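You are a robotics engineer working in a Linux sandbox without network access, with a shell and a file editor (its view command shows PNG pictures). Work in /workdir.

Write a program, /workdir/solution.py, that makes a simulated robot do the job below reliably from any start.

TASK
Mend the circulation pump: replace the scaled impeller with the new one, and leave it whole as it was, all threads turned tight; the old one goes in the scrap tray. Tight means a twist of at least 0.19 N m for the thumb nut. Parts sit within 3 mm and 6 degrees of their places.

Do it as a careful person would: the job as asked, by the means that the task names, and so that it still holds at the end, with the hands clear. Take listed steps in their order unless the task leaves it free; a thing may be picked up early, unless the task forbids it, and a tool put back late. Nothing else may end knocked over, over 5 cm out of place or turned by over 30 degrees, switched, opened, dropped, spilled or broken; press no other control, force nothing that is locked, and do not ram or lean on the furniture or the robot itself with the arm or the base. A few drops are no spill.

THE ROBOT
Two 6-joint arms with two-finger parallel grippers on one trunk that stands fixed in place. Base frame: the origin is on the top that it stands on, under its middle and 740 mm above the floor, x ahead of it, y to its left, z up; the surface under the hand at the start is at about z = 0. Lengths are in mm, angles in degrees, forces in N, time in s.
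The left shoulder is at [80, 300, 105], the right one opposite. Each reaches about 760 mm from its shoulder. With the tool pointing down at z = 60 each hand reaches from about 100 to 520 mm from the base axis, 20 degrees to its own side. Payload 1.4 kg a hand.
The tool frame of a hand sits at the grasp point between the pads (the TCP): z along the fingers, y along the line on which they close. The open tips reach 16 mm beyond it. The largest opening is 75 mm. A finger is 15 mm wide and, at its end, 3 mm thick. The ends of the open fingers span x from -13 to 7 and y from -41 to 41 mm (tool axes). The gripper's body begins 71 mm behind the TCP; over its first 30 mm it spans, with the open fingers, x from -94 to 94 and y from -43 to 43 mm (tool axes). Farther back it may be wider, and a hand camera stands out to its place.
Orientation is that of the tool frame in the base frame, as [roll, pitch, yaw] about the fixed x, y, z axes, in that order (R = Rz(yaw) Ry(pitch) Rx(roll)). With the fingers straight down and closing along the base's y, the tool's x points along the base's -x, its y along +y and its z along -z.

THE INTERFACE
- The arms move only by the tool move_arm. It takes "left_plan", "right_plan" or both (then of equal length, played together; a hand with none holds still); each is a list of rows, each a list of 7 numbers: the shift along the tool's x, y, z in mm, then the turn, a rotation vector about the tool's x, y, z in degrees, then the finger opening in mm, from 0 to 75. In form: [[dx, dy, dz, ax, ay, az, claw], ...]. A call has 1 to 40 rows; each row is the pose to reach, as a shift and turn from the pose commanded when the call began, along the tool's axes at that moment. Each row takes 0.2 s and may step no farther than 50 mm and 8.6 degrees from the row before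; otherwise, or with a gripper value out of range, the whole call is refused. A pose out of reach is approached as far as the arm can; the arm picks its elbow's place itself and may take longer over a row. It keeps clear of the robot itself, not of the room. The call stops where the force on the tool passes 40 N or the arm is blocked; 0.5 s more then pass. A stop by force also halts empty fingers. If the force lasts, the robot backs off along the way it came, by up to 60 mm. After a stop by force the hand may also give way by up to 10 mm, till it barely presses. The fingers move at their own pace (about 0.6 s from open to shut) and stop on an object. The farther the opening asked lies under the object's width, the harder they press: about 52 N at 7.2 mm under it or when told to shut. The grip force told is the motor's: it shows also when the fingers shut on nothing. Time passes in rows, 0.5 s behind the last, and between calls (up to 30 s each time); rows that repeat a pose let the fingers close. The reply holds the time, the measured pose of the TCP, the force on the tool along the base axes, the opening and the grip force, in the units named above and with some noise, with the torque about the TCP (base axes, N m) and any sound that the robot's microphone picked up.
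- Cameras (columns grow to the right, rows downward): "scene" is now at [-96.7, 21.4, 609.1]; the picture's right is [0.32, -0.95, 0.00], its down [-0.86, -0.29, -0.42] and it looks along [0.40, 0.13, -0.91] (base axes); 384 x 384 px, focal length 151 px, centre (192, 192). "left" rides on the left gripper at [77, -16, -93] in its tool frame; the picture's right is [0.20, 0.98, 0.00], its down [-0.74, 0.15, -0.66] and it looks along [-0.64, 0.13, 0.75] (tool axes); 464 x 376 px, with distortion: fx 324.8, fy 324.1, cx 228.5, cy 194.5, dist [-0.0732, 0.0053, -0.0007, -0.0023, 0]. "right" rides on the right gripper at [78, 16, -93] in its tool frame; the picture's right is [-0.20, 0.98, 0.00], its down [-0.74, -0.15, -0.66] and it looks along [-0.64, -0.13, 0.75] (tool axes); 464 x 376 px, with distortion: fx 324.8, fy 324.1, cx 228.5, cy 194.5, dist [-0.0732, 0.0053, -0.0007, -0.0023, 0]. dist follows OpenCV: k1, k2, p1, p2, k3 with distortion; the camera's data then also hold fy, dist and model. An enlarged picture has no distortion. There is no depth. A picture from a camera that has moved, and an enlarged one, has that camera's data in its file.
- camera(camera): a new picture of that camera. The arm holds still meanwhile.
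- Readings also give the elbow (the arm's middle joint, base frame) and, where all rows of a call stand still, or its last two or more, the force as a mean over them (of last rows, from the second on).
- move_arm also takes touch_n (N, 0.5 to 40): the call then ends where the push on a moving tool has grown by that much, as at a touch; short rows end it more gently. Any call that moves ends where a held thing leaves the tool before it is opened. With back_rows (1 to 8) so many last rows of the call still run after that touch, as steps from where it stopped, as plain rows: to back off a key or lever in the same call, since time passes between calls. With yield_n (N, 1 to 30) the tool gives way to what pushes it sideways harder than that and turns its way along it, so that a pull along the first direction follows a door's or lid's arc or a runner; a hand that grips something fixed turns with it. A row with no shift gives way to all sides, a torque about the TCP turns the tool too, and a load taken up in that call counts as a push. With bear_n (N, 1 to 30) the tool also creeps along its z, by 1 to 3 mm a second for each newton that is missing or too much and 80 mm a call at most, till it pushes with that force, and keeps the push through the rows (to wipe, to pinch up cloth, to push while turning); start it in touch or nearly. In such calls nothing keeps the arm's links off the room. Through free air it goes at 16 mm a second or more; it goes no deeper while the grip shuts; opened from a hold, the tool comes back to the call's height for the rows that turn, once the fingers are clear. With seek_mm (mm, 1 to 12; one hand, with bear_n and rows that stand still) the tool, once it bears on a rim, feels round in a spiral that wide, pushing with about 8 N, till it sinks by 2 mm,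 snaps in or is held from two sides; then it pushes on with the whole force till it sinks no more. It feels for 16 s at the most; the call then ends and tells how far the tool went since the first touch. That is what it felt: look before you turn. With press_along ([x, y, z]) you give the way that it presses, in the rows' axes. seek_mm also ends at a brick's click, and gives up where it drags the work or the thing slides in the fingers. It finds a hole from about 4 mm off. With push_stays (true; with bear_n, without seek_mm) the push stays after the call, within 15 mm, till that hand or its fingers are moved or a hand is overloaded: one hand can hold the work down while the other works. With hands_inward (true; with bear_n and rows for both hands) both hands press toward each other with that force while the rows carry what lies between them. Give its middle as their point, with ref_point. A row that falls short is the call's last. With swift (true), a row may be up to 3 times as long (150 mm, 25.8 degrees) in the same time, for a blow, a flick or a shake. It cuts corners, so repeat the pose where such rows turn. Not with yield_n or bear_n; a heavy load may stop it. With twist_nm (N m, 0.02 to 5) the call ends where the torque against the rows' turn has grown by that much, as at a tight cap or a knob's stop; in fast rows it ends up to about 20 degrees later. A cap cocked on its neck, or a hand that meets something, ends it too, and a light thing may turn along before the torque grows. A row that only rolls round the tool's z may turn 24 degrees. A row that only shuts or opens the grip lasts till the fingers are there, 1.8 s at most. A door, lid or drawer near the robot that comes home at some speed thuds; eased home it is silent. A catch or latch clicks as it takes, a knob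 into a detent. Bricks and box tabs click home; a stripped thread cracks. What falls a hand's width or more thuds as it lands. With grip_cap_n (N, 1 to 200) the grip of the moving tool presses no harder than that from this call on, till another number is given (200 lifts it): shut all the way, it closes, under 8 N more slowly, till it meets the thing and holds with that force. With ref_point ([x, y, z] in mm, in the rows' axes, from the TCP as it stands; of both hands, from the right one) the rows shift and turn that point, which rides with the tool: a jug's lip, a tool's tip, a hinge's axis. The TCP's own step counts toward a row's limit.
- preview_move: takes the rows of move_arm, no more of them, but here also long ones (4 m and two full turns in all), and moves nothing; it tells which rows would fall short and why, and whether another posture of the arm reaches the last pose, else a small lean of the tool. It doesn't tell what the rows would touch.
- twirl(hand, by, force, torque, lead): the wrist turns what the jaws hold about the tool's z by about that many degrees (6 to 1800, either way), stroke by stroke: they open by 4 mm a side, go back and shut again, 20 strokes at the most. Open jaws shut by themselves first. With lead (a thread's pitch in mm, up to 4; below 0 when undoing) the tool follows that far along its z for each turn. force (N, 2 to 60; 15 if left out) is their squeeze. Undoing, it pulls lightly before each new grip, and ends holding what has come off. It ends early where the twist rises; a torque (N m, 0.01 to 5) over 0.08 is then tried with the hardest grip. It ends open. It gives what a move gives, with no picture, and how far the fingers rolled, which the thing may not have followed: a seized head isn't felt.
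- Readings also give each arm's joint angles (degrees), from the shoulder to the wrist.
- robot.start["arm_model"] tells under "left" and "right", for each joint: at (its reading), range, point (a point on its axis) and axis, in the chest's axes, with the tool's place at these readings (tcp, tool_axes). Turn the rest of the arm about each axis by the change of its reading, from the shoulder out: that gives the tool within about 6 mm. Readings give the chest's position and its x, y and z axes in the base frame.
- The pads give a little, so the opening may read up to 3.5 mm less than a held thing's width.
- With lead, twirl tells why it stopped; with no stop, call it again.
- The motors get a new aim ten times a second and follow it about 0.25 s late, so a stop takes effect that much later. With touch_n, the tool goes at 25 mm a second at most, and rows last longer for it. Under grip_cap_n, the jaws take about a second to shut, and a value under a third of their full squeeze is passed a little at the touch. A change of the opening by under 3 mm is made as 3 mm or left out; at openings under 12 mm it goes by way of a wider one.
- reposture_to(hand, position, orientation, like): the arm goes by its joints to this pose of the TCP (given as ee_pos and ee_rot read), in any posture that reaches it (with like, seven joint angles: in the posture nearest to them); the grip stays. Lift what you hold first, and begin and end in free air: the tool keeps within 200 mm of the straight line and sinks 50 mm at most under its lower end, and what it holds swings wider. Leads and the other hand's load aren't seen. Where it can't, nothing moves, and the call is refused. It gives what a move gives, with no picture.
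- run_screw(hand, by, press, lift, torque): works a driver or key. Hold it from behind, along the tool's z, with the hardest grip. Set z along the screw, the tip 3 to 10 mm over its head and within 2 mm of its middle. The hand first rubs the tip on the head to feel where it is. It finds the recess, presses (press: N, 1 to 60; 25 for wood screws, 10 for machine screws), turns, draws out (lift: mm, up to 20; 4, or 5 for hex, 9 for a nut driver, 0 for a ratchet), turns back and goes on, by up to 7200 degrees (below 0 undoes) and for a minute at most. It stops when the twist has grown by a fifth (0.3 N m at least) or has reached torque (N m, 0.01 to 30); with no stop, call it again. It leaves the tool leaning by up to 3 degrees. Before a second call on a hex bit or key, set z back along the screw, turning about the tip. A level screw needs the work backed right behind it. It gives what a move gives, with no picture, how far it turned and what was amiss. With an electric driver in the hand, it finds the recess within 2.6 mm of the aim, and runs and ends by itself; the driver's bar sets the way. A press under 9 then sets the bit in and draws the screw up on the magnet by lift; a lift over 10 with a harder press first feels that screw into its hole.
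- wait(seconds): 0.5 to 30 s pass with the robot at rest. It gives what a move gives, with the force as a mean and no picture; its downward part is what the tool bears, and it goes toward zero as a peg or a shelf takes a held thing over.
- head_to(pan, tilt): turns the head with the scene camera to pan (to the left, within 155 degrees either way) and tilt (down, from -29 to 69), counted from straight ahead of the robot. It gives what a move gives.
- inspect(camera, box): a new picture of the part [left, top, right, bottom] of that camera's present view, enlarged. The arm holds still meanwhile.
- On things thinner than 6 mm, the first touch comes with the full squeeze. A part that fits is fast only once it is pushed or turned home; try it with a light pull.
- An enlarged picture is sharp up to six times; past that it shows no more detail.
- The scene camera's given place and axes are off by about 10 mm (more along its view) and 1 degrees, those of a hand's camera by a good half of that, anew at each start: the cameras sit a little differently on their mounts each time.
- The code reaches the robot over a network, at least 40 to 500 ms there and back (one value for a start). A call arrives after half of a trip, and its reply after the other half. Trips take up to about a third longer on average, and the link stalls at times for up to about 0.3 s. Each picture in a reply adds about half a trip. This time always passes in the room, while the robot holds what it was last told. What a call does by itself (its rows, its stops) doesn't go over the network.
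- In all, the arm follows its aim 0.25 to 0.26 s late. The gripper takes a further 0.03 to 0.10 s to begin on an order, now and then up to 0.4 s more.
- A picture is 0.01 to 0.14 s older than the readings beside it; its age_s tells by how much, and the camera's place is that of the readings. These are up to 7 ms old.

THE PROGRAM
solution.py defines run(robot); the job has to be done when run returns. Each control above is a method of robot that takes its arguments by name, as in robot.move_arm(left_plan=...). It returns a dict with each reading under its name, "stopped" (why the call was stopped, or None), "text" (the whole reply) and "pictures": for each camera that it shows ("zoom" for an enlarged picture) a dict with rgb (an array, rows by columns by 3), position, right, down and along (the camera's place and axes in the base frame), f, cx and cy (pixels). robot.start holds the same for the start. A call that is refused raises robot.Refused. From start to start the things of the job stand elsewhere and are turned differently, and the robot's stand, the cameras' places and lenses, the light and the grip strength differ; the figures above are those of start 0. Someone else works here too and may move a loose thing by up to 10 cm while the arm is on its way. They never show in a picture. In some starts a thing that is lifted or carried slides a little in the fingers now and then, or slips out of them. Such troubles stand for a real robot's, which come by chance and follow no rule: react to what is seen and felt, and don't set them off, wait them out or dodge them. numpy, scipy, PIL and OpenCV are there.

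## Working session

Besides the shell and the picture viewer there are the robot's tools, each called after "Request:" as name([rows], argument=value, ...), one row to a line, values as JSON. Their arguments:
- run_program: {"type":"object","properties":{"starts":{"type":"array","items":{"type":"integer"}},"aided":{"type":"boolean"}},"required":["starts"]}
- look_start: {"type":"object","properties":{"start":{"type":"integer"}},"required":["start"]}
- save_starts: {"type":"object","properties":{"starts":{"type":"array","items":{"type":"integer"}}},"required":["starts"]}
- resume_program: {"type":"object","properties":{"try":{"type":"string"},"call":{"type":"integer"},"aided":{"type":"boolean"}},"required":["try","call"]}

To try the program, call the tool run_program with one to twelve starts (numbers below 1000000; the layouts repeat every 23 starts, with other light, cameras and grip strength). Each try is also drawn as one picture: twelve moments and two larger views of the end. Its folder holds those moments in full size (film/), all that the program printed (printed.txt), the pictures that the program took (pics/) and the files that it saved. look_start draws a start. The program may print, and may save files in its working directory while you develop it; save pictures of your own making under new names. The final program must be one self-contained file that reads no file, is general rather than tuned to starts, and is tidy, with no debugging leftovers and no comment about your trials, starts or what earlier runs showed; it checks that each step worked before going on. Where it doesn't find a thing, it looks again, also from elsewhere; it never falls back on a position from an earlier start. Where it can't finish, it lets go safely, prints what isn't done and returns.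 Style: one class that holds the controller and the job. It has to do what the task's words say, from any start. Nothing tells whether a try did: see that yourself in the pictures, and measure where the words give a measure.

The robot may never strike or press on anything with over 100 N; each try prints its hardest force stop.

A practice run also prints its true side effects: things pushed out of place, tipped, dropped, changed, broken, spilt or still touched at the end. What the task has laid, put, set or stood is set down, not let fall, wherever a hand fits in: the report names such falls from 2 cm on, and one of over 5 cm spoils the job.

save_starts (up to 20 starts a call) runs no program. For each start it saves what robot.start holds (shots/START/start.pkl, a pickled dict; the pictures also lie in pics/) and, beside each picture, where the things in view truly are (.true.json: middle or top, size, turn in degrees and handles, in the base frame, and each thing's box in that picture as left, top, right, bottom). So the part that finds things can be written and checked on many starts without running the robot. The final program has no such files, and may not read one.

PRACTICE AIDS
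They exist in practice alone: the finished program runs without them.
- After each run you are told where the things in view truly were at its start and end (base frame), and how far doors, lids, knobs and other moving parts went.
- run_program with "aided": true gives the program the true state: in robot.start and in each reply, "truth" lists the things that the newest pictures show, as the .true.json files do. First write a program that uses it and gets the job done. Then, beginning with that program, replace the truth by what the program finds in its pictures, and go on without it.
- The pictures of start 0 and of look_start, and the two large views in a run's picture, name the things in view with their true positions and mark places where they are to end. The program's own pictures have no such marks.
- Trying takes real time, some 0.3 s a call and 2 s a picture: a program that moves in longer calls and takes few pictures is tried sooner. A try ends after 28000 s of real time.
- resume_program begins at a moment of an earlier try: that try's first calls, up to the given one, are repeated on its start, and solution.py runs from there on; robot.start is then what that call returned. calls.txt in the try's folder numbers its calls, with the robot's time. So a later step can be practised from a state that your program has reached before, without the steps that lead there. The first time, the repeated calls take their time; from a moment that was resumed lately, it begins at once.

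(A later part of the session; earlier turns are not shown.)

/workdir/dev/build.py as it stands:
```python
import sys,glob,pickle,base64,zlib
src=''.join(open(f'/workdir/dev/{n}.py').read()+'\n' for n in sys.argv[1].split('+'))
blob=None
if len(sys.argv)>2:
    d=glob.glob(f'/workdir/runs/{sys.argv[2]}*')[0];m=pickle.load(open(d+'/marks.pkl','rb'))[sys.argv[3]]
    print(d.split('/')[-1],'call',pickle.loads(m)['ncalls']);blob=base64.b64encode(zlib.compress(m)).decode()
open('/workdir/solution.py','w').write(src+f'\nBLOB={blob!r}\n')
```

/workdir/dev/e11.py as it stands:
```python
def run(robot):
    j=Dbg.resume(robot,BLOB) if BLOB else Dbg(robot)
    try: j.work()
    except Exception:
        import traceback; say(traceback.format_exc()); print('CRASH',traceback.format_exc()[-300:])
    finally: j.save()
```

View /workdir/dev/m.png

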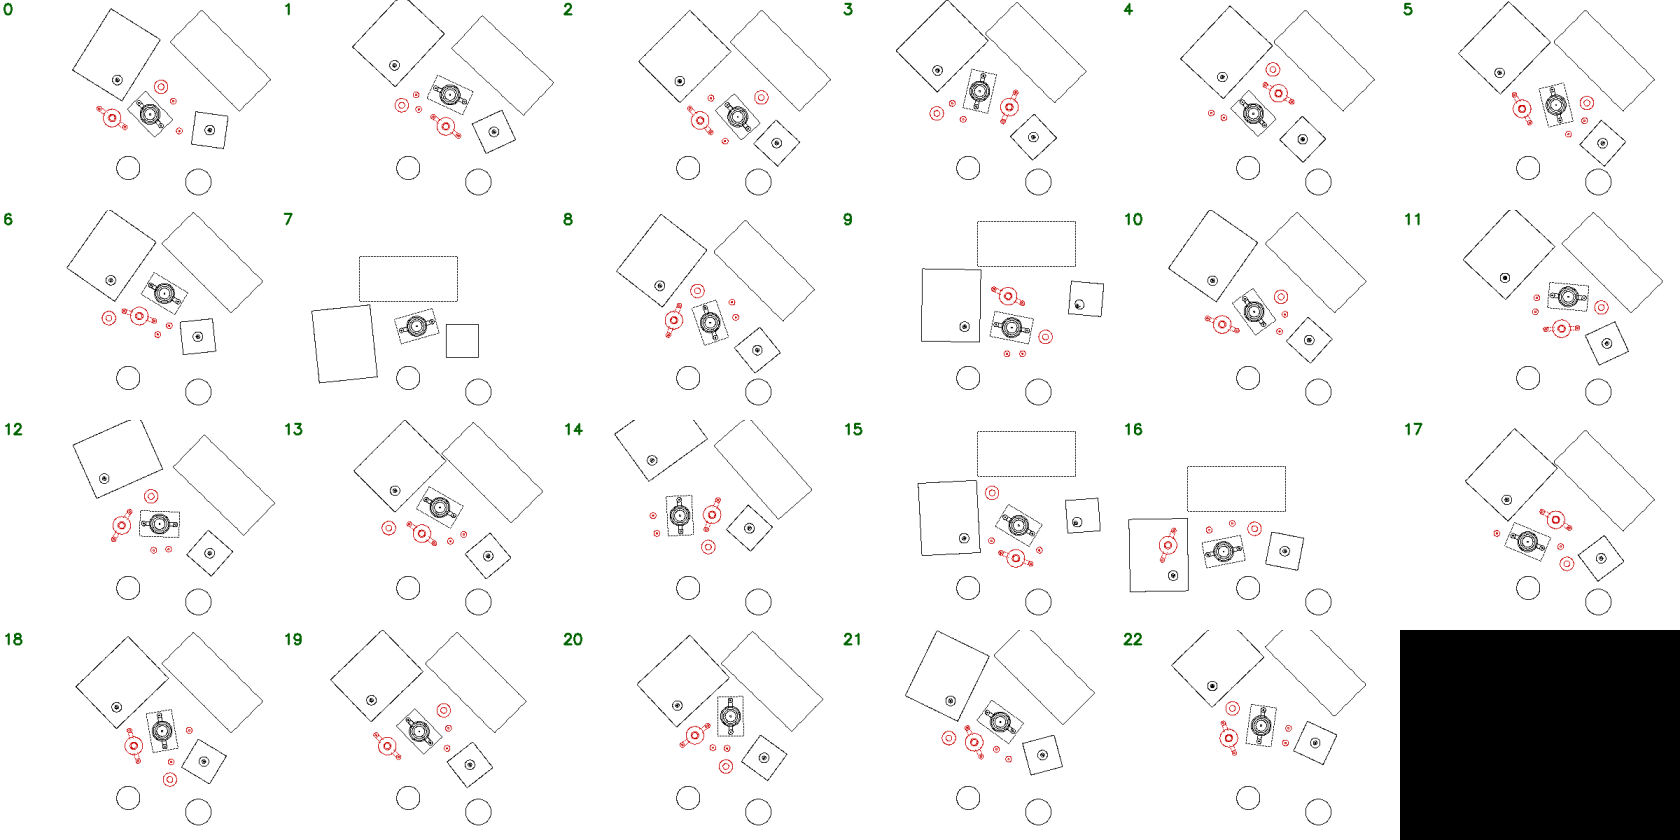

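```bash
cd /workdir/dev; wc -l p?.py dbg.py e11.py build.py; cat p1.py
```

```text
  331 p1.py
  241 p2.py
   52 p3.py
  235 p4.py
  114 p5.py
  232 p6.py
   75 p7.py
   93 dbg.py
    6 e11.py
    7 build.py
 1386 total
"""Replaces the circulation pump's impeller with the left arm.

Everything is located by fitting outlines to pictures: roughly with the scene camera, then closely with the
hand camera. Lengths are in mm, angles in degrees, and poses are 4 x 4 matrices.
"""
from functools import partial
from itertools import chain
from types import SimpleNamespace

import cv2
import numpy as np
from scipy.optimize import least_squares
from scipy.spatial.transform import Rotation

inv = np.linalg.inv
norm = np.linalg.norm


def rot(v):
    """Rotation matrix of a rotation vector."""
    return cv2.Rodrigues(np.radians(np.asarray(v, float)))[0]


def frame(p=(0, 0, 0), R=None):
    T = np.eye(4)
    T[:3, 3] = p
    if R is not None:
        T[:3, :3] = R
    return T


def turn(x=0, y=0, z=0):
    return frame(R=rot([x, y, z]))


def up(z):
    return frame((0, 0, z))


def pose_of(x):
    """Pose from a shift and a rotation vector."""
    return frame(x[:3], rot(x[3:6]))


def vec_of(T):
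    """Shift and rotation vector of a pose."""
    return np.r_[T[:3, 3], np.degrees(Rotation.from_matrix(T[:3, :3]).as_rotvec())]


def apply(T, P):
    return np.asarray(P, float) @ T[:3, :3].T + T[:3, 3]


def wrap(a, period=360):
    return (a + period / 2) % period - period / 2


def yaw_of(T):
    return np.degrees(np.arctan2(-T[0, 1], T[1, 1]))


def slope_of(T):
    return np.degrees(np.arccos(np.clip(T[2, 2], -1, 1)))


def upright(T, z):
    """The level pose at height z with the place and yaw of T."""
    return frame((T[0, 3], T[1, 3], z)) @ turn(z=yaw_of(T))


def tube(x, y, r_in, r_out, z0, z1, edges=""):
    """Edges that show: o and i the outer and inner one on top, b the outer one below, s the sides."""
    return ("tube", x, y, r_in, r_out, z0, z1, edges)


def box(x0, x1, y0, y1, z0, z1, edges=""):
    """Edges that show: x and y the top ones along these axes."""
    return ("box", x0, x1, y0, y1, z0, z1, edges)


def walls(tray):
    """The four walls of a tray."""
    _, x0, x1, y0, y1, _, top, _ = tray[0]
    return [box(x0, x0 + 5, y0, y1, 0, top), box(x1 - 5, x1, y0, y1, 0, top),
            box(x0, x1, y0, y0 + 5, 0, top), box(x0, x1, y1 - 5, y1, 0, top)]


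def moved(shape, x, z):
    """A shape, shifted along x and z."""
    return [(kind, a + x, b + x * (kind == "box"), c, d, z0 + z, z1 + z, edges)
            for kind, a, b, c, d, z0, z1, edges in shape]


DOWN = frame(R=np.diag([-1.0, 1.0, -1.0]))
PAD = np.array([-1.0, 0.0, 10.0])
FINGER = np.array([[-37.06, 1.39, -20.86], [-7.4, -0.04, 14.83], [4.68, 0.25, 15.85],
                   [5.65, 2.69, 15.78], [5.78, 7.48, -11.83], [5.91, 13.21, -25.86]])
STIFFNESS = np.array([95.0, 95.0, 95.0, 11.0, 11.0, 11.0])
HAND_LEVELS = np.array([15.8, 8, 0, -12, -26, -45, -66])
SPINS = np.array([0] + [side * spin for spin in range(15, 106, 15) for side in (1, -1)])
BENCH = (330, 220)
CELL = 2.0
RAY = np.r_[0:12:0.8, 12:40:2, 40:130:3]

STUD = 68.0
THREAD, PITCH = 6.0, 1.0
TIGHT = 0.3
NUT = [tube(0, 0, 3.08, 12.6, 0, 16, "ois")]
RING = [tube(0, 0, 12.7, 29, 0, 17, "ois")]
IMPELLER = [tube(0, 0, 3.2, 8.08, 9, 28, "ois"), tube(0, 0, 0, 20.8, 0, 8, "b")]
COVER = [tube(0, 0, 11.8, 16.05, 18.9, 47, "ois"), tube(0, 0, 12, 37.85, 0, 18.9, "o"),
         box(-60, -30, -8.4, 8.4, 0, 9.7, "x"), box(30, 60, -8.4, 8.4, 0, 9.7, "x"),
         tube(-STUD, 0, 3.66, 9.86, 0, 19, "ois"), tube(STUD, 0, 3.66, 9.86, 0, 19, "ois")]
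BODY = [box(-84.4, 84.4, -54.5, 54.5, 0, 6, "xy"), tube(0, 0, 0, 36, 4, 66), tube(0, 0, 35, 42.8, 60, 67, "o"),
        tube(0, 0, 30.5, 37.9, 66, 82, "oi"), tube(0, 0, 23.1, 31.5, 66, 78.7, "i"), tube(0, 0, 0, 3, 66, 89.5, "os"),
        box(-60, -36, -8, 8, 64, 72.8, "x"), box(36, 60, -8, 8, 64, 72.8, "x"),
        tube(-STUD, 0, 0, 9.85, 64, 82, "os"), tube(-STUD, 0, 0, 2.65, 82, 113, "os"),
        tube(STUD, 0, 0, 9.85, 64, 82, "os"), tube(STUD, 0, 0, 2.65, 82, 113, "os"),
        box(10, 30, 30, 66, 60, 80), box(-30, -10, -66, -30, 60, 80)]
PUMP_TOP = BODY[:1] + moved(COVER, 0, 82) + moved(NUT, STUD, 101) + moved(NUT, -STUD, 101)
SCRAP_TRAY = [box(-70, 70, -70, 70, 23, 25, "xy")]
PARTS_TRAY = [box(-125, 125, -155, 155, 10, 12, "xy")]
TRAY_FLOOR = 4.0
LEAFLET = [box(-215, 215, 0.577 * z - 107, 96, 0, z) for z in range(22, 270, 22)]
LEAFLET_LINES = [box(left, 200, 0.577 * z - 94, 0.577 * z - 93.9, z - 1, z, "x")
                 for left, z in ((-200, 2), (-200, 9), (58, 93.5), (-200, 124), (-200, 237), (-200, 263))]

# Colours as log(red / green) and log(blue / green), with their tolerances.
GREY, WHITE = np.array([-0.02, 0.03, 0.12, 0.12]), np.array([0.0, -0.04, 0.1, 0.1])
GOLD, YELLOW = np.array([0.18, -0.72, 0.18, 0.25]), np.array([0.12, -0.58, 0.12, 0.15])
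RED, BLUE = np.array([0.58, -0.06, 0.2, 0.15]), np.array([-0.45, 0.55, 0.3, 0.3])
BROWN, PAPER = np.array([0.22, -0.36, 0.12, 0.15]), np.array([0.0, -0.04, 0.15, 0.1])


def new_part(name, shape, colour, grip, fingers, seat, entry, x=0.0, keeps_yaw=False, force=8.0):
    """grip is the pads' height on it; fingers its width and the openings that clear it and squeeze it.

    seat and entry are the heights of its underside at home and where it meets its guide; force is the most
    that it takes to push it home. place is "pump", "stud" (there but not home), "hand", "bench" or "scrap".
    """
    width, gape, squeeze = fingers
    return SimpleNamespace(name=name, shape=shape, colour=colour, grip=grip, width=width, gape=gape, squeeze=squeeze,
                           seat=seat, entry=entry, x=x, keeps_yaw=keeps_yaw, force=force, place="pump", pose=None,
                           height=max(solid[6] for solid in shape))


class Job:
    def __init__(self, robot):
        self.robot = robot
        self.state = robot.start
        model = robot.start["arm_model"]["left"]
        chest = np.array(robot.start["chest position"])
        joints = [0, 1, 3, 4, 5, 6]
        self.q_at = np.array(model["at"])[joints]
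        self.limits = np.array(model["range"])[joints]
        self.points = np.array(model["point"])[joints] + chest
        axes = np.array(model["axis"])[joints]
        self.axes = axes / norm(axes, axis=1)[:, None]
        self.home = frame(model["tcp"] + chest, Rotation.from_matrix(np.array(model["tool_axes"]).T).as_matrix())
        self.base = self.points[0, :2]
        self.offsets = np.zeros(6)
        self.command = self.reading()
        self.opening = 75.0
        self.mount = inv(self.camera_pose(robot.start["pictures"]["left"])) @ self.reading()
        self.nuts = [new_part("thumb nut", NUT, GOLD, 9.5, (24.7, 40, 20), 101, 113, x) for x in (STUD, -STUD)]
        self.cover = new_part("cover", COVER, GREY, 34, (31, 56, 24), 82, 113, keeps_yaw=True)
        self.ring = new_part("guide ring", RING, BLUE, 12, (56.7, 75, 53), 79, 82, keeps_yaw=True)
        self.old, self.new = (new_part(name, IMPELLER, colour, 22, (14.8, 36, 8), 68, 89.5, force=32)
                              for name, colour in (("old impeller", BROWN), ("new impeller", WHITE)))
        self.new.place = "bench"
        self.parts = [*self.nuts, self.cover, self.ring, self.old, self.new]
        self.pump = self.scrap_tray = self.parts_tray = self.leaflet = None
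        self.held = self.grasp = self.first_grasp = None
        self.booked = []

    # ---- kinematics

    def fk(self, q, jacobian=False):
        T = np.eye(4)
        lines = []
        for point, axis, angle in zip(self.points, self.axes, q - self.q_at):
            lines.append((apply(T, point), T[:3, :3] @ axis))
            R = rot(axis * angle)
            T = T @ frame(point - R @ point, R)
        T = T @ self.home
        if not jacobian:
            return T
        at, along = np.array(lines).transpose(1, 0, 2)
        return T, np.vstack([np.radians(np.cross(along, T[:3, 3] - at)).T, along.T])

    def ik(self, T, q):
        """Joint angles for a pose, and whether they were found."""
        q = q.copy()
        for _ in range(25):
            F, J = self.fk(q, True)
            error = np.r_[T[:3, 3] - F[:3, 3], np.degrees(cv2.Rodrigues(T[:3, :3] @ F[:3, :3].T)[0][:, 0])]
            if np.abs(error).max() < 0.01:
                return q, True
            step = np.linalg.solve(J.T @ J + 1e-4 * np.eye(6), J.T @ error)
            q += step * min(1, 20 / np.abs(step).max())
        return q, False

    def joints(self):
        return np.array(self.state["left_joint angles"])[[0, 1, 3, 4, 5, 6]]

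    def reading(self, hand="left"):
        R = Rotation.from_euler("xyz", self.state[hand + "_ee_rot"], degrees=True).as_matrix()
        return frame(self.state[hand + "_ee_pos"], R)

    def corrected(self, q, read, offsets):
        return self.fk(q + offsets) @ inv(self.fk(q)) @ read

    def tool(self):
        """Where the tool truly is."""
        return self.corrected(self.joints(), self.reading(), self.offsets)

    def azimuth(self, p):
        return np.degrees(np.arctan2(p[1] - self.base[1], p[0] - self.base[0]))

    def radius(self, p):
        return norm(p[:2] - self.base)

    def polar(self, radius, azimuth, z=0):
        a = np.radians(azimuth)
        return np.r_[self.base + radius * np.array([np.cos(a), np.sin(a)]), z]

    def hand_pose(self, p, spin=0, tilt=0):
        """Pads at p, spun about the vertical and tilted about the closing axis."""
        return frame(p) @ turn(z=self.azimuth(p) + spin) @ turn(y=-tilt) @ DOWN @ frame(-PAD)

    def posture(self, T):
        """True joint angles for a pose, and their least distance from a limit."""
        azimuth = self.azimuth(T[:3, 3])
        q, found = self.ik(T, np.array([-azimuth, 15, 90, 70, 90, wrap(yaw_of(T) - azimuth)]))
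        motors = q - self.offsets
        margin = min((motors - self.limits[:, 0]).min(), (self.limits[:, 1] - motors).min(), motors[2] - 20)
        return q, margin if found else -99.0

    def reachable(self, T, margin=3.0):
        return self.posture(T)[1] > margin

    def raised(self, T, z):
        """The pose over T with the pads at height z, leaning outward as far as the reach needs."""
        p = apply(T, PAD)
        outward = turn(z=self.azimuth(p))
        for height in np.r_[z:p[2]:-15]:
            for lean in range(0, 52, 3):
                U = frame((p[0], p[1], height)) @ outward @ turn(y=-lean) @ inv(outward) @ frame(-p) @ T
                if self.reachable(U, 1.5):
                    return U
        return T

    def loaded(self, T, push):
        """The pose to aim at so that the soft arm stands at T while it pushes down with that force."""
        q = self.posture(T)[0]
        levers = np.degrees(self.fk(q, True)[1][2]) / 1000
        return self.fk(q - np.degrees(levers * push / STIFFNESS))

    # ---- motion

    def call(self, name, **arguments):
        reply = getattr(self.robot, name)(**arguments)
        if "left_ee_pos" in reply:
            self.state = reply
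        return reply

    def follow(self, steps, hold=1, **options):
        """Plays true poses as rows; a number among them is a row that sets the fingers.

        Returns why the arm stopped early, if it did.
        """
        q = self.joints() + self.offsets
        aim, plan = self.command, []
        for step in steps:
            if np.isscalar(step):
                self.opening = step
            else:
                q = self.ik(step, q)[0]
                aim = self.fk(np.clip(q - self.offsets, self.limits[:, 0] + 0.3, self.limits[:, 1] - 0.3))
                last = plan[-1][0] if plan else self.command
                pace = (120, 25) if options.get("swift") else (45, 8)
                plan += [(T, self.opening) for T in self.line(last, aim, *pace)[:-1]]
            plan.append((aim, self.opening))
        plan += plan[-1:] * hold
        while plan:
            part, plan = plan[:40], plan[40:]
            rows = [[*map(float, vec_of(inv(self.command) @ T)), float(opening)] for T, opening in part]
            reply = self.call("move_arm", left_plan=rows, **options)
            short = any("out of reach" in key for key in reply)
            self.command = self.reading() if reply["stopped"] or short else part[-1][0]
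            if reply["stopped"]:
                return reply["stopped"]
        return None

    @staticmethod
    def line(A, B, step=25.0, swing=6.0):
        x = vec_of(inv(A) @ B)
        n = int(max(1, np.ceil(norm(x[:3]) / step), np.ceil(norm(x[3:]) / swing)))
        return [A @ pose_of(x * k / n) for k in range(1, n + 1)]

    def arc(self, A, B, step=35.0):
        """Poses from A to B along which all joints turn evenly."""
        a, b = self.posture(A)[0], self.posture(B)[0]
        path = [self.fk(q) for q in np.linspace(a, b, 13)]
        moves = np.array([vec_of(inv(S) @ T) for S, T in zip(path, path[1:])])
        n = 12 * max(norm(moves[:, :3], axis=1).max() / step, norm(moves[:, 3:], axis=1).max() / 7.5)
        return [self.fk(q) for q in np.linspace(a, b, int(n) + 2)[1:]]

    def go(self, T, step=25.0, **options):
        return self.follow(self.line(self.tool(), T, step), **options)

    def travel(self, T, height):
        """Goes to a pose up, across with the pads at that height, and down. It draws in to pass the leaflet."""
        A = self.tool()
        B, C = self.raised(A, height), self.raised(T, height)
        stops = [A, B, C, T]
        if self.leaflet is not None and not all(self.hand_clear(U, self.opening) for U in self.arc(B, C)[1:-2]):
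            stops[2:2] = [self.hand_pose(self.polar(260, self.azimuth(U[:3, 3]), height)) for U in (B, C)]
        return self.follow([pose for S, E in zip(stops, stops[1:]) if S is not E for pose in self.arc(S, E)])

    def settle(self, T, within=0.6, tries=3, step=10.0):
        """Goes to a pose in free air and works off what friction leaves over."""
        stopped = self.go(T, step)
        for _ in range(tries):
            miss = vec_of(inv(self.tool()) @ T)
            if stopped or (norm(miss[:3]) < within and norm(miss[3:]) < 0.5) or norm(miss[:3]) > 8:
                break
            self.command = self.command @ pose_of(-0.6 * miss)
            stopped = self.follow([T])
        return stopped
```

```bash
cd /workdir/dev; cat p2.py p3.py
```

```text
    # ---- pictures

    @staticmethod
    def camera_pose(picture):
        axes = np.array([picture["right"], picture["down"], picture["along"]]).T
        return frame(picture["position"], Rotation.from_matrix(axes).as_matrix())

    @staticmethod
    def project(picture, X):
        z = np.maximum(X[..., 2], 1.0)
        x, y = X[..., 0] / z, X[..., 1] / z
        if "dist" in picture:
            k1, k2, p1, p2, k3 = picture["dist"]
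            r2 = np.minimum(x * x + y * y, 3)
            g = 1 + r2 * (k1 + r2 * (k2 + r2 * k3))
            x, y = x * g + 2 * p1 * x * y + p2 * (r2 + 2 * x * x), y * g + p1 * (r2 + 2 * y * y) + 2 * p2 * x * y
        return np.stack([picture["f"] * x + picture["cx"] - 0.5, picture.get("fy", picture["f"]) * y + picture["cy"] - 0.5], -1)

    def snap(self):
        """A picture of the hand camera, with the camera's true pose."""
        picture = self.call("camera", camera="left")["pictures"]["left"]
        far = [[5.9, 30, -66], [5.9, 0, -70], [-70, 1.4, -58]]
        outline = np.vstack([FINGER, far]) + [0, self.state["left_gripper_width"] / 2, 0]
        hidden = np.zeros(picture["rgb"].shape[:2], np.uint8)
        for side in (-1, 1):
            for corners in ([0, 1, 2, 3, 4, 7, 8], [4, 5, 6, 7, 8]):
                uv = self.project(picture, apply(self.mount, outline[corners] * [1, side, 1]))
                cv2.fillConvexPoly(hidden, cv2.convexHull(np.round(uv).astype(np.int32)), 1)
        hidden = cv2.dilate(hidden, np.ones((7, 7), np.uint8)) > 0
        return self.prepare(dict(picture, pose=self.tool() @ inv(self.mount)), hidden)

    def overview(self):
        """The bench in the scene camera, joined from enlarged tiles."""
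        whole = self.call("camera", camera="scene")["pictures"]["scene"]
        pose = self.camera_pose(whole)
        bench = [(x, y, z) for x, y in ((60, -250), (0, 620), (520, -300), (600, 600)) for z in (0, 100)]
        uv = self.project(whole, apply(inv(pose), bench))
        size, tile, zoom = len(whole["rgb"]), 96, 4
        counts = np.minimum(np.ceil(np.ptp(uv, axis=0) / tile - 0.25), size // tile).astype(int)
        corner = np.clip((uv.min(0) + uv.max(0) - counts * tile) / 2, 0, size - counts * tile).astype(int)
        rows = []
        for top in corner[1] + tile * np.arange(counts[1]):
            boxes = [[int(left), int(top), int(left + tile), int(top + tile)]
                     for left in corner[0] + tile * np.arange(counts[0])]
            tiles = [self.call("inspect", camera="scene", box=b)["pictures"]["zoom"]["rgb"] for b in boxes]
            rows.append(np.hstack([cv2.resize(t, (tile * zoom, tile * zoom)) for t in tiles]))
        return self.prepare(dict(rgb=np.vstack(rows), pose=pose, f=whole["f"] * zoom,
                                 cx=(whole["cx"] - corner[0]) * zoom, cy=(whole["cy"] - corner[1]) * zoom))

    def prepare(self, picture, hidden=None):
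        image = cv2.GaussianBlur(np.sqrt(picture["rgb"].astype(np.float32) + 10) * 16, (0, 0), 0.7)
        hidden = np.zeros(image.shape[:2], bool) if hidden is None else hidden
        return dict(picture, image=image, hidden=hidden, slant=self.slant(image, hidden))

    @staticmethod
    def slant(image, hidden, blur=1.2):
        """At each pixel the cosine and sine of twice the edge's direction, fading where there is no edge."""
        soft = cv2.GaussianBlur(image, (0, 0), blur)
        gx, gy = cv2.Sobel(soft, -1, 1, 0) / 8, cv2.Sobel(soft, -1, 0, 1) / 8
        xx, xy, yy = (gx * gx).sum(2), (gx * gy).sum(2), (gy * gy).sum(2)
        return (np.stack([xx - yy, 2 * xy]) / (xx + yy + 16) * ~hidden).astype(np.float32)

    # ---- outline fitting

    @staticmethod
    def outline(shape, eye, step):
        """Points and tangents of a shape's marked edges."""
        points, tangents = [], []

        def add_line(a, b, step):
            a, b = np.array(a, float), np.array(b, float)
            n = max(3, int(norm(b - a) / step))
            points.append(a + (np.arange(n)[:, None] + 0.5) / n * (b - a))
            tangents.append(np.tile((b - a) / norm(b - a), (n, 1)))

        for kind, a, b, c, d, z0, z1, edges in shape:
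            if kind == "box":
                if "x" in edges:
                    for y in (c, d):
                        add_line((a, y, z1), (b, y, z1), step * (2 if z1 < 10 else 1))
                if "y" in edges:
                    for x in (a, b):
                        add_line((x, c, z1), (x, d, z1), step * (2 if z1 < 10 else 1))
                continue
            for mark, r, z in (("o", d, z1), ("i", c, z1), ("b", d, z0)):
                if mark in edges:
                    t = np.linspace(0, 2 * np.pi, max(20, int(2 * np.pi * r / step)), endpoint=False)
                    points.append(np.c_[a + r * np.cos(t), b + r * np.sin(t), 0 * t + z])
                    tangents.append(np.c_[-np.sin(t), np.cos(t), 0 * t])
            if "s" in edges:
                toward = np.arctan2(eye[1] - b, eye[0] - a)
                spread = np.arccos(min(1, d / max(1e-6, np.hypot(eye[0] - a, eye[1] - b))))
                for t in (toward - spread, toward + spread):
                    x, y = a + d * np.cos(t), b + d * np.sin(t)
                    add_line((x, y, z0), (x, y, z1), step)
        return np.vstack(points), np.vstack(tangents)

    @staticmethod
    def inside(shape, P, margin):
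        x, y, z = P[..., 0], P[..., 1], P[..., 2]
        hit = np.zeros(x.shape, bool)
        for kind, a, b, c, d, z0, z1, _ in shape:
            level = (z > z0 + min(margin, 0)) & (z < z1 - margin)
            if kind == "box":
                hit |= level & (x > a + margin) & (x < b - margin) & (y > c + margin) & (y < d - margin)
            else:
                r2 = (x - a) ** 2 + (y - b) ** 2
                hit |= level & (r2 < (d - margin) ** 2) & (r2 >= (max(0, c + margin) ** 2 if c else 0))
        return hit

    def on_picture(self, picture, pose, P, tangents):
        """Pixels and edge normals of model points, and which of them are in view."""
        X = apply(pose, P)
        uv = self.project(picture, X)
        t = self.project(picture, apply(pose, P + 0.2 * tangents)) - uv
        t /= norm(t, axis=1)[:, None] + 1e-9
        h, w = picture["hidden"].shape
        seen = (uv > 3).all(1) & (uv < [w - 4, h - 4]).all(1) & (X[:, 2] > 20) & (norm(X[:, :2], axis=1) < 1.6 * X[:, 2])
        seen[seen] = ~picture["hidden"][uv[seen, 1].astype(int), uv[seen, 0].astype(int)]
        return uv, np.c_[t[:, 1], -t[:, 0]], seen

    def visible(self, picture, shape, pose, others=(), step=2.0):
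        """Edge points of a shape that the camera sees, with their pixels and normals."""
        eye = inv(pose)[:3, 3]
        P, tangents = self.outline(shape, eye, step)
        uv, normals, seen = self.on_picture(picture, pose, P, tangents)
        rays = eye - P[seen]
        rays = P[seen][:, None] + (rays / norm(rays, axis=1)[:, None])[:, None] * RAY[:, None]
        covered = self.inside(shape, rays, 0.3).any(1)
        for other, its_pose in others:
            covered |= self.inside(other, apply(inv(its_pose) @ pose, rays[:, 3:]), -0.7).any(1)
        seen[seen] = ~covered
        return P[seen], uv[seen], normals[seen]

    @staticmethod
    def edge_search(picture, uv, normals, reach):
        """Nearest clear edge along each normal: its pixel and its weight."""
        s = np.arange(-reach - 1, reach + 1.01, 0.5)
        along = np.c_[-normals[:, 1], normals[:, 0]]
        profile = 0
        for k in (-1.3, 0, 1.3):
            q = (uv[:, None] + normals[:, None] * s[:, None] + k * along[:, None]).astype(np.float32)
            profile = profile + cv2.remap(picture["image"], q[..., 0], q[..., 1], cv2.INTER_LINEAR, borderMode=cv2.BORDER_REPLICATE) / 3
        g = norm(profile[:, 4:] - profile[:, :-4], axis=2) / 2
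        s = s[3:-3]
        before, here, after = g[:, :-2], g[:, 1:-1], g[:, 2:]
        merit = np.where((here >= before) & (here > after), np.sqrt(np.minimum(here, 25)) * np.exp(-(s / reach) ** 2), 0)
        at = np.arange(len(uv)), merit.argmax(1)
        shift = s[at[1]] + 0.25 * (before[at] - after[at]) / np.minimum(before[at] - 2 * here[at] + after[at], -1e-6)
        weight = np.clip((here[at] - 1.5) / 6, 0, 1) * (merit[at] > 0)
        return uv + normals * np.clip(shift, -reach, reach)[:, None], weight

    @staticmethod
    def slide(picture, uv, normals, reach):
        """How well the edges agree with the picture, for every shift within reach."""
        slant = np.pad(picture["slant"], ((0, 0), (reach, reach), (reach, reach)))
        size = 2 * reach + 1
        score = np.zeros((size, size), np.float32)
        for (u, v), (nx, ny) in zip(np.round(uv).astype(int), normals.astype(np.float32)):
            score += slant[0, v:v + size, u:u + size] * (nx * nx - ny * ny) + slant[1, v:v + size, u:u + size] * (2 * nx * ny)
        return score / max(1, len(uv))

    def refine(self, picture, sample, prior, spread, start=None, reaches=(6, 4, 3, 2, 2)):
        """Fits a pose to the edges. sample(pose) gives points, pixels and normals.

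        prior is the expected pose and spread its uncertainty along and about its own axes.
        Returns the pose, the share of points that lie on an edge, and the pose's uncertainty.
        """
        x = np.zeros(6) if start is None else vec_of(inv(prior) @ start)
        stiffness = np.asarray(spread, float) ** -2
        for reach in reaches:
            P, uv, normals = sample(prior @ pose_of(x))
            if len(P) < 12:
                return prior, 0.0, np.asarray(spread, float)
            found, weight = self.edge_search(picture, uv, normals, reach)

            def misses(x):
                return ((self.project(picture, apply(prior @ pose_of(x), P)) - found) * normals).sum(1)

            for _ in range(3):
                r = misses(x)
                J = np.stack([(misses(x + 1e-3 * e) - r) / 1e-3 for e in np.eye(6)], 1)
                w = weight / (1 + (4 * r / reach) ** 2) ** 1.5 / 0.6 ** 2
                H = J.T @ (J * w[:, None]) + np.diag(stiffness)
                x = x - np.linalg.solve(H, J.T @ (w * r) + x * stiffness)
        share = np.mean((np.abs(misses(x)) < 0.8) & (weight > 0.15))
        return prior @ pose_of(x), share, np.sqrt(np.diag(inv(H)))

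    def locate(self, picture, shape, pose, centre, spread, others=(), reach=0, depths=(0,), yaws=(0,), keep=3):
        """Pose of a shape in the camera's frame, searched for around the expected one."""
        centre = frame(centre)

        def sample(T, step=2.0):
            P, uv, normals = self.visible(picture, shape, T @ inv(centre), others, step)
            return P - centre[:3, 3], uv, normals

        prior = pose @ centre
        starts = []
        for depth in depths if reach else ():
            for yaw in yaws:
                T = frame(prior[:3, 3] / norm(prior[:3, 3]) * depth) @ prior @ turn(z=yaw)
                P, uv, normals = sample(T, 3.0)
                if len(P) >= 12:
                    score = self.slide(picture, uv, normals, reach)
                    v, u = np.unravel_index(score.argmax(), score.shape)
                    starts.append((score.max(), frame(np.array([u - reach, v - reach, 0]) * T[2, 3] / picture["f"]) @ T))
        starts = [T for _, T in sorted(starts, key=lambda s: -s[0])[:keep]] or [prior]
        T, share, doubt = max((self.refine(picture, sample, prior, spread, T) for T in starts), key=lambda fit: fit[1])
        return T @ inv(centre), share, doubt

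    def finger_edges(self, width):
        points, tangents = [], []
        for side in (-1, 1):
            for k, count in enumerate((20, 8, 2, 14, 20)):
                if k < 2 and side < 0 and width < 45:
                    continue
                edge = FINGER[k + 1] - FINGER[k]
                u = np.linspace(0.1, 0.9, count) if count > 2 else np.array([0.35, 0.6])
                points.append((FINGER[k] + u[:, None] * edge + [0, width / 2, 0]) * [1, side, 1])
                tangents.append(np.tile(edge / norm(edge) * [1, side, 1], (count, 1)))
        return np.vstack(points), np.vstack(tangents)

    def fit_mount(self, picture, width):
        """The tool's pose in the camera's frame, from the outline of the empty fingers."""
        picture = self.prepare(picture)
        P, tangents = self.finger_edges(width)

        def sample(T):
            uv, normals, seen = self.on_picture(picture, T, P, tangents)
            return P[seen], uv[seen], normals[seen]

        told = inv(self.camera_pose(picture)) @ self.reading()
        starts = []
        for depth in range(-32, 33, 4):
            T = frame([0, 0, depth]) @ told
            score = self.slide(picture, *sample(T)[1:], 40)
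            v, u = np.unravel_index(score.argmax(), score.shape)
            starts.append((score.max(), frame(np.array([u - 40, v - 40, 0]) * T[2, 3] / picture["f"]) @ T))
        starts.sort(key=lambda s: -s[0])
        return max((self.refine(picture, sample, told, [12, 12, 12, 0.6, 0.6, 0.6], T) for _, T in starts[:3]), key=lambda fit: fit[1])

    # ---- searching

    def top_view(self, picture, grid, z):
        """Edge slants and colours of a picture, laid onto a grid of places at height z."""
        X = apply(inv(picture["pose"]), np.dstack([grid, np.full(grid.shape[:2], z)]))
        uv = self.project(picture, X).astype(np.float32)
        unseen = cv2.remap(picture["hidden"].astype(np.uint8), uv, None, cv2.INTER_NEAREST, borderValue=1) > 0
        unseen |= norm(X[..., :2], axis=2) > 1.6 * X[..., 2]
        blur = 0.4 * CELL * picture["f"] / np.median(X[~unseen, 2]) if not unseen.all() else 1
        image = cv2.remap(cv2.GaussianBlur(picture["image"], (0, 0), blur), uv, None, cv2.INTER_LINEAR,
                          borderMode=cv2.BORDER_REPLICATE)
        return self.slant(image, unseen, 0.6), np.where(unseen[..., None], 9, self.chroma(image))

    @staticmethod
    def chroma(image):
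        return 2 * np.log(image[..., ::2] / image[..., 1:2])

    @staticmethod
    def likeness(chroma, colour):
        return np.exp(-0.5 * (((chroma - colour[:2]) / colour[2:]) ** 2).sum(-1))

    def scan(self, picture, shape, colour, z, centre, reach, yaws=(0,), count=4):
        """The upright poses at height z, within reach of a centre, that suit edges and colour best."""
        P, tangents = self.outline(shape, np.array([1.0, 0, 1e3]), 5.0 if len(yaws) > 1 else 2.5)
        level = np.abs(tangents[:, 2]) < 0.5
        P, tangents = P[level], tangents[level]
        rim, half = int(norm(P[:, :2], axis=1).max() / CELL) + 2, int(reach / CELL)
        steps, size = CELL * np.arange(-half - rim, half + rim + 1), 2 * half + 1
        grid = np.dstack(np.meshgrid(steps + centre[0], steps + centre[1]))
        views = {}
        for height in np.unique(P[:, 2].round(1)):
            slant, chroma = self.top_view(picture, grid, z + height)
            views[height] = slant, self.likeness(chroma, colour).astype(np.float32)
        scores = []
        for yaw in yaws:
            edges, tint = np.zeros((2, size, size), np.float32)
            for (x, y, height), (tx, ty, _) in zip(apply(turn(z=yaw), P), apply(turn(z=yaw), tangents)):
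                slant, likeness = views[height.round(1)]
                u, v = round(x / CELL) + rim, round(y / CELL) + rim
                edges += slant[0, v:v + size, u:u + size] * float(ty * ty - tx * tx)
                edges -= slant[1, v:v + size, u:u + size] * float(2 * tx * ty)
                u, v = round(0.8 * x / CELL) + rim, round(0.8 * y / CELL) + rim
                tint += likeness[v:v + size, u:u + size]
            scores.append((edges / len(P) + 0.1) * np.sqrt(tint / len(P)))
        best, which = np.max(scores, 0), np.argmax(scores, 0)
        found = []
        for _ in range(count):
            v, u = np.unravel_index(best.argmax(), best.shape)
            found.append((float(best[v, u]), frame((*grid[v + rim, u + rim], z)) @ turn(z=yaws[which[v, u]])))
            cv2.circle(best, (int(u), int(v)), max(4, rim // 2), -1.0, -1)
        return found
```

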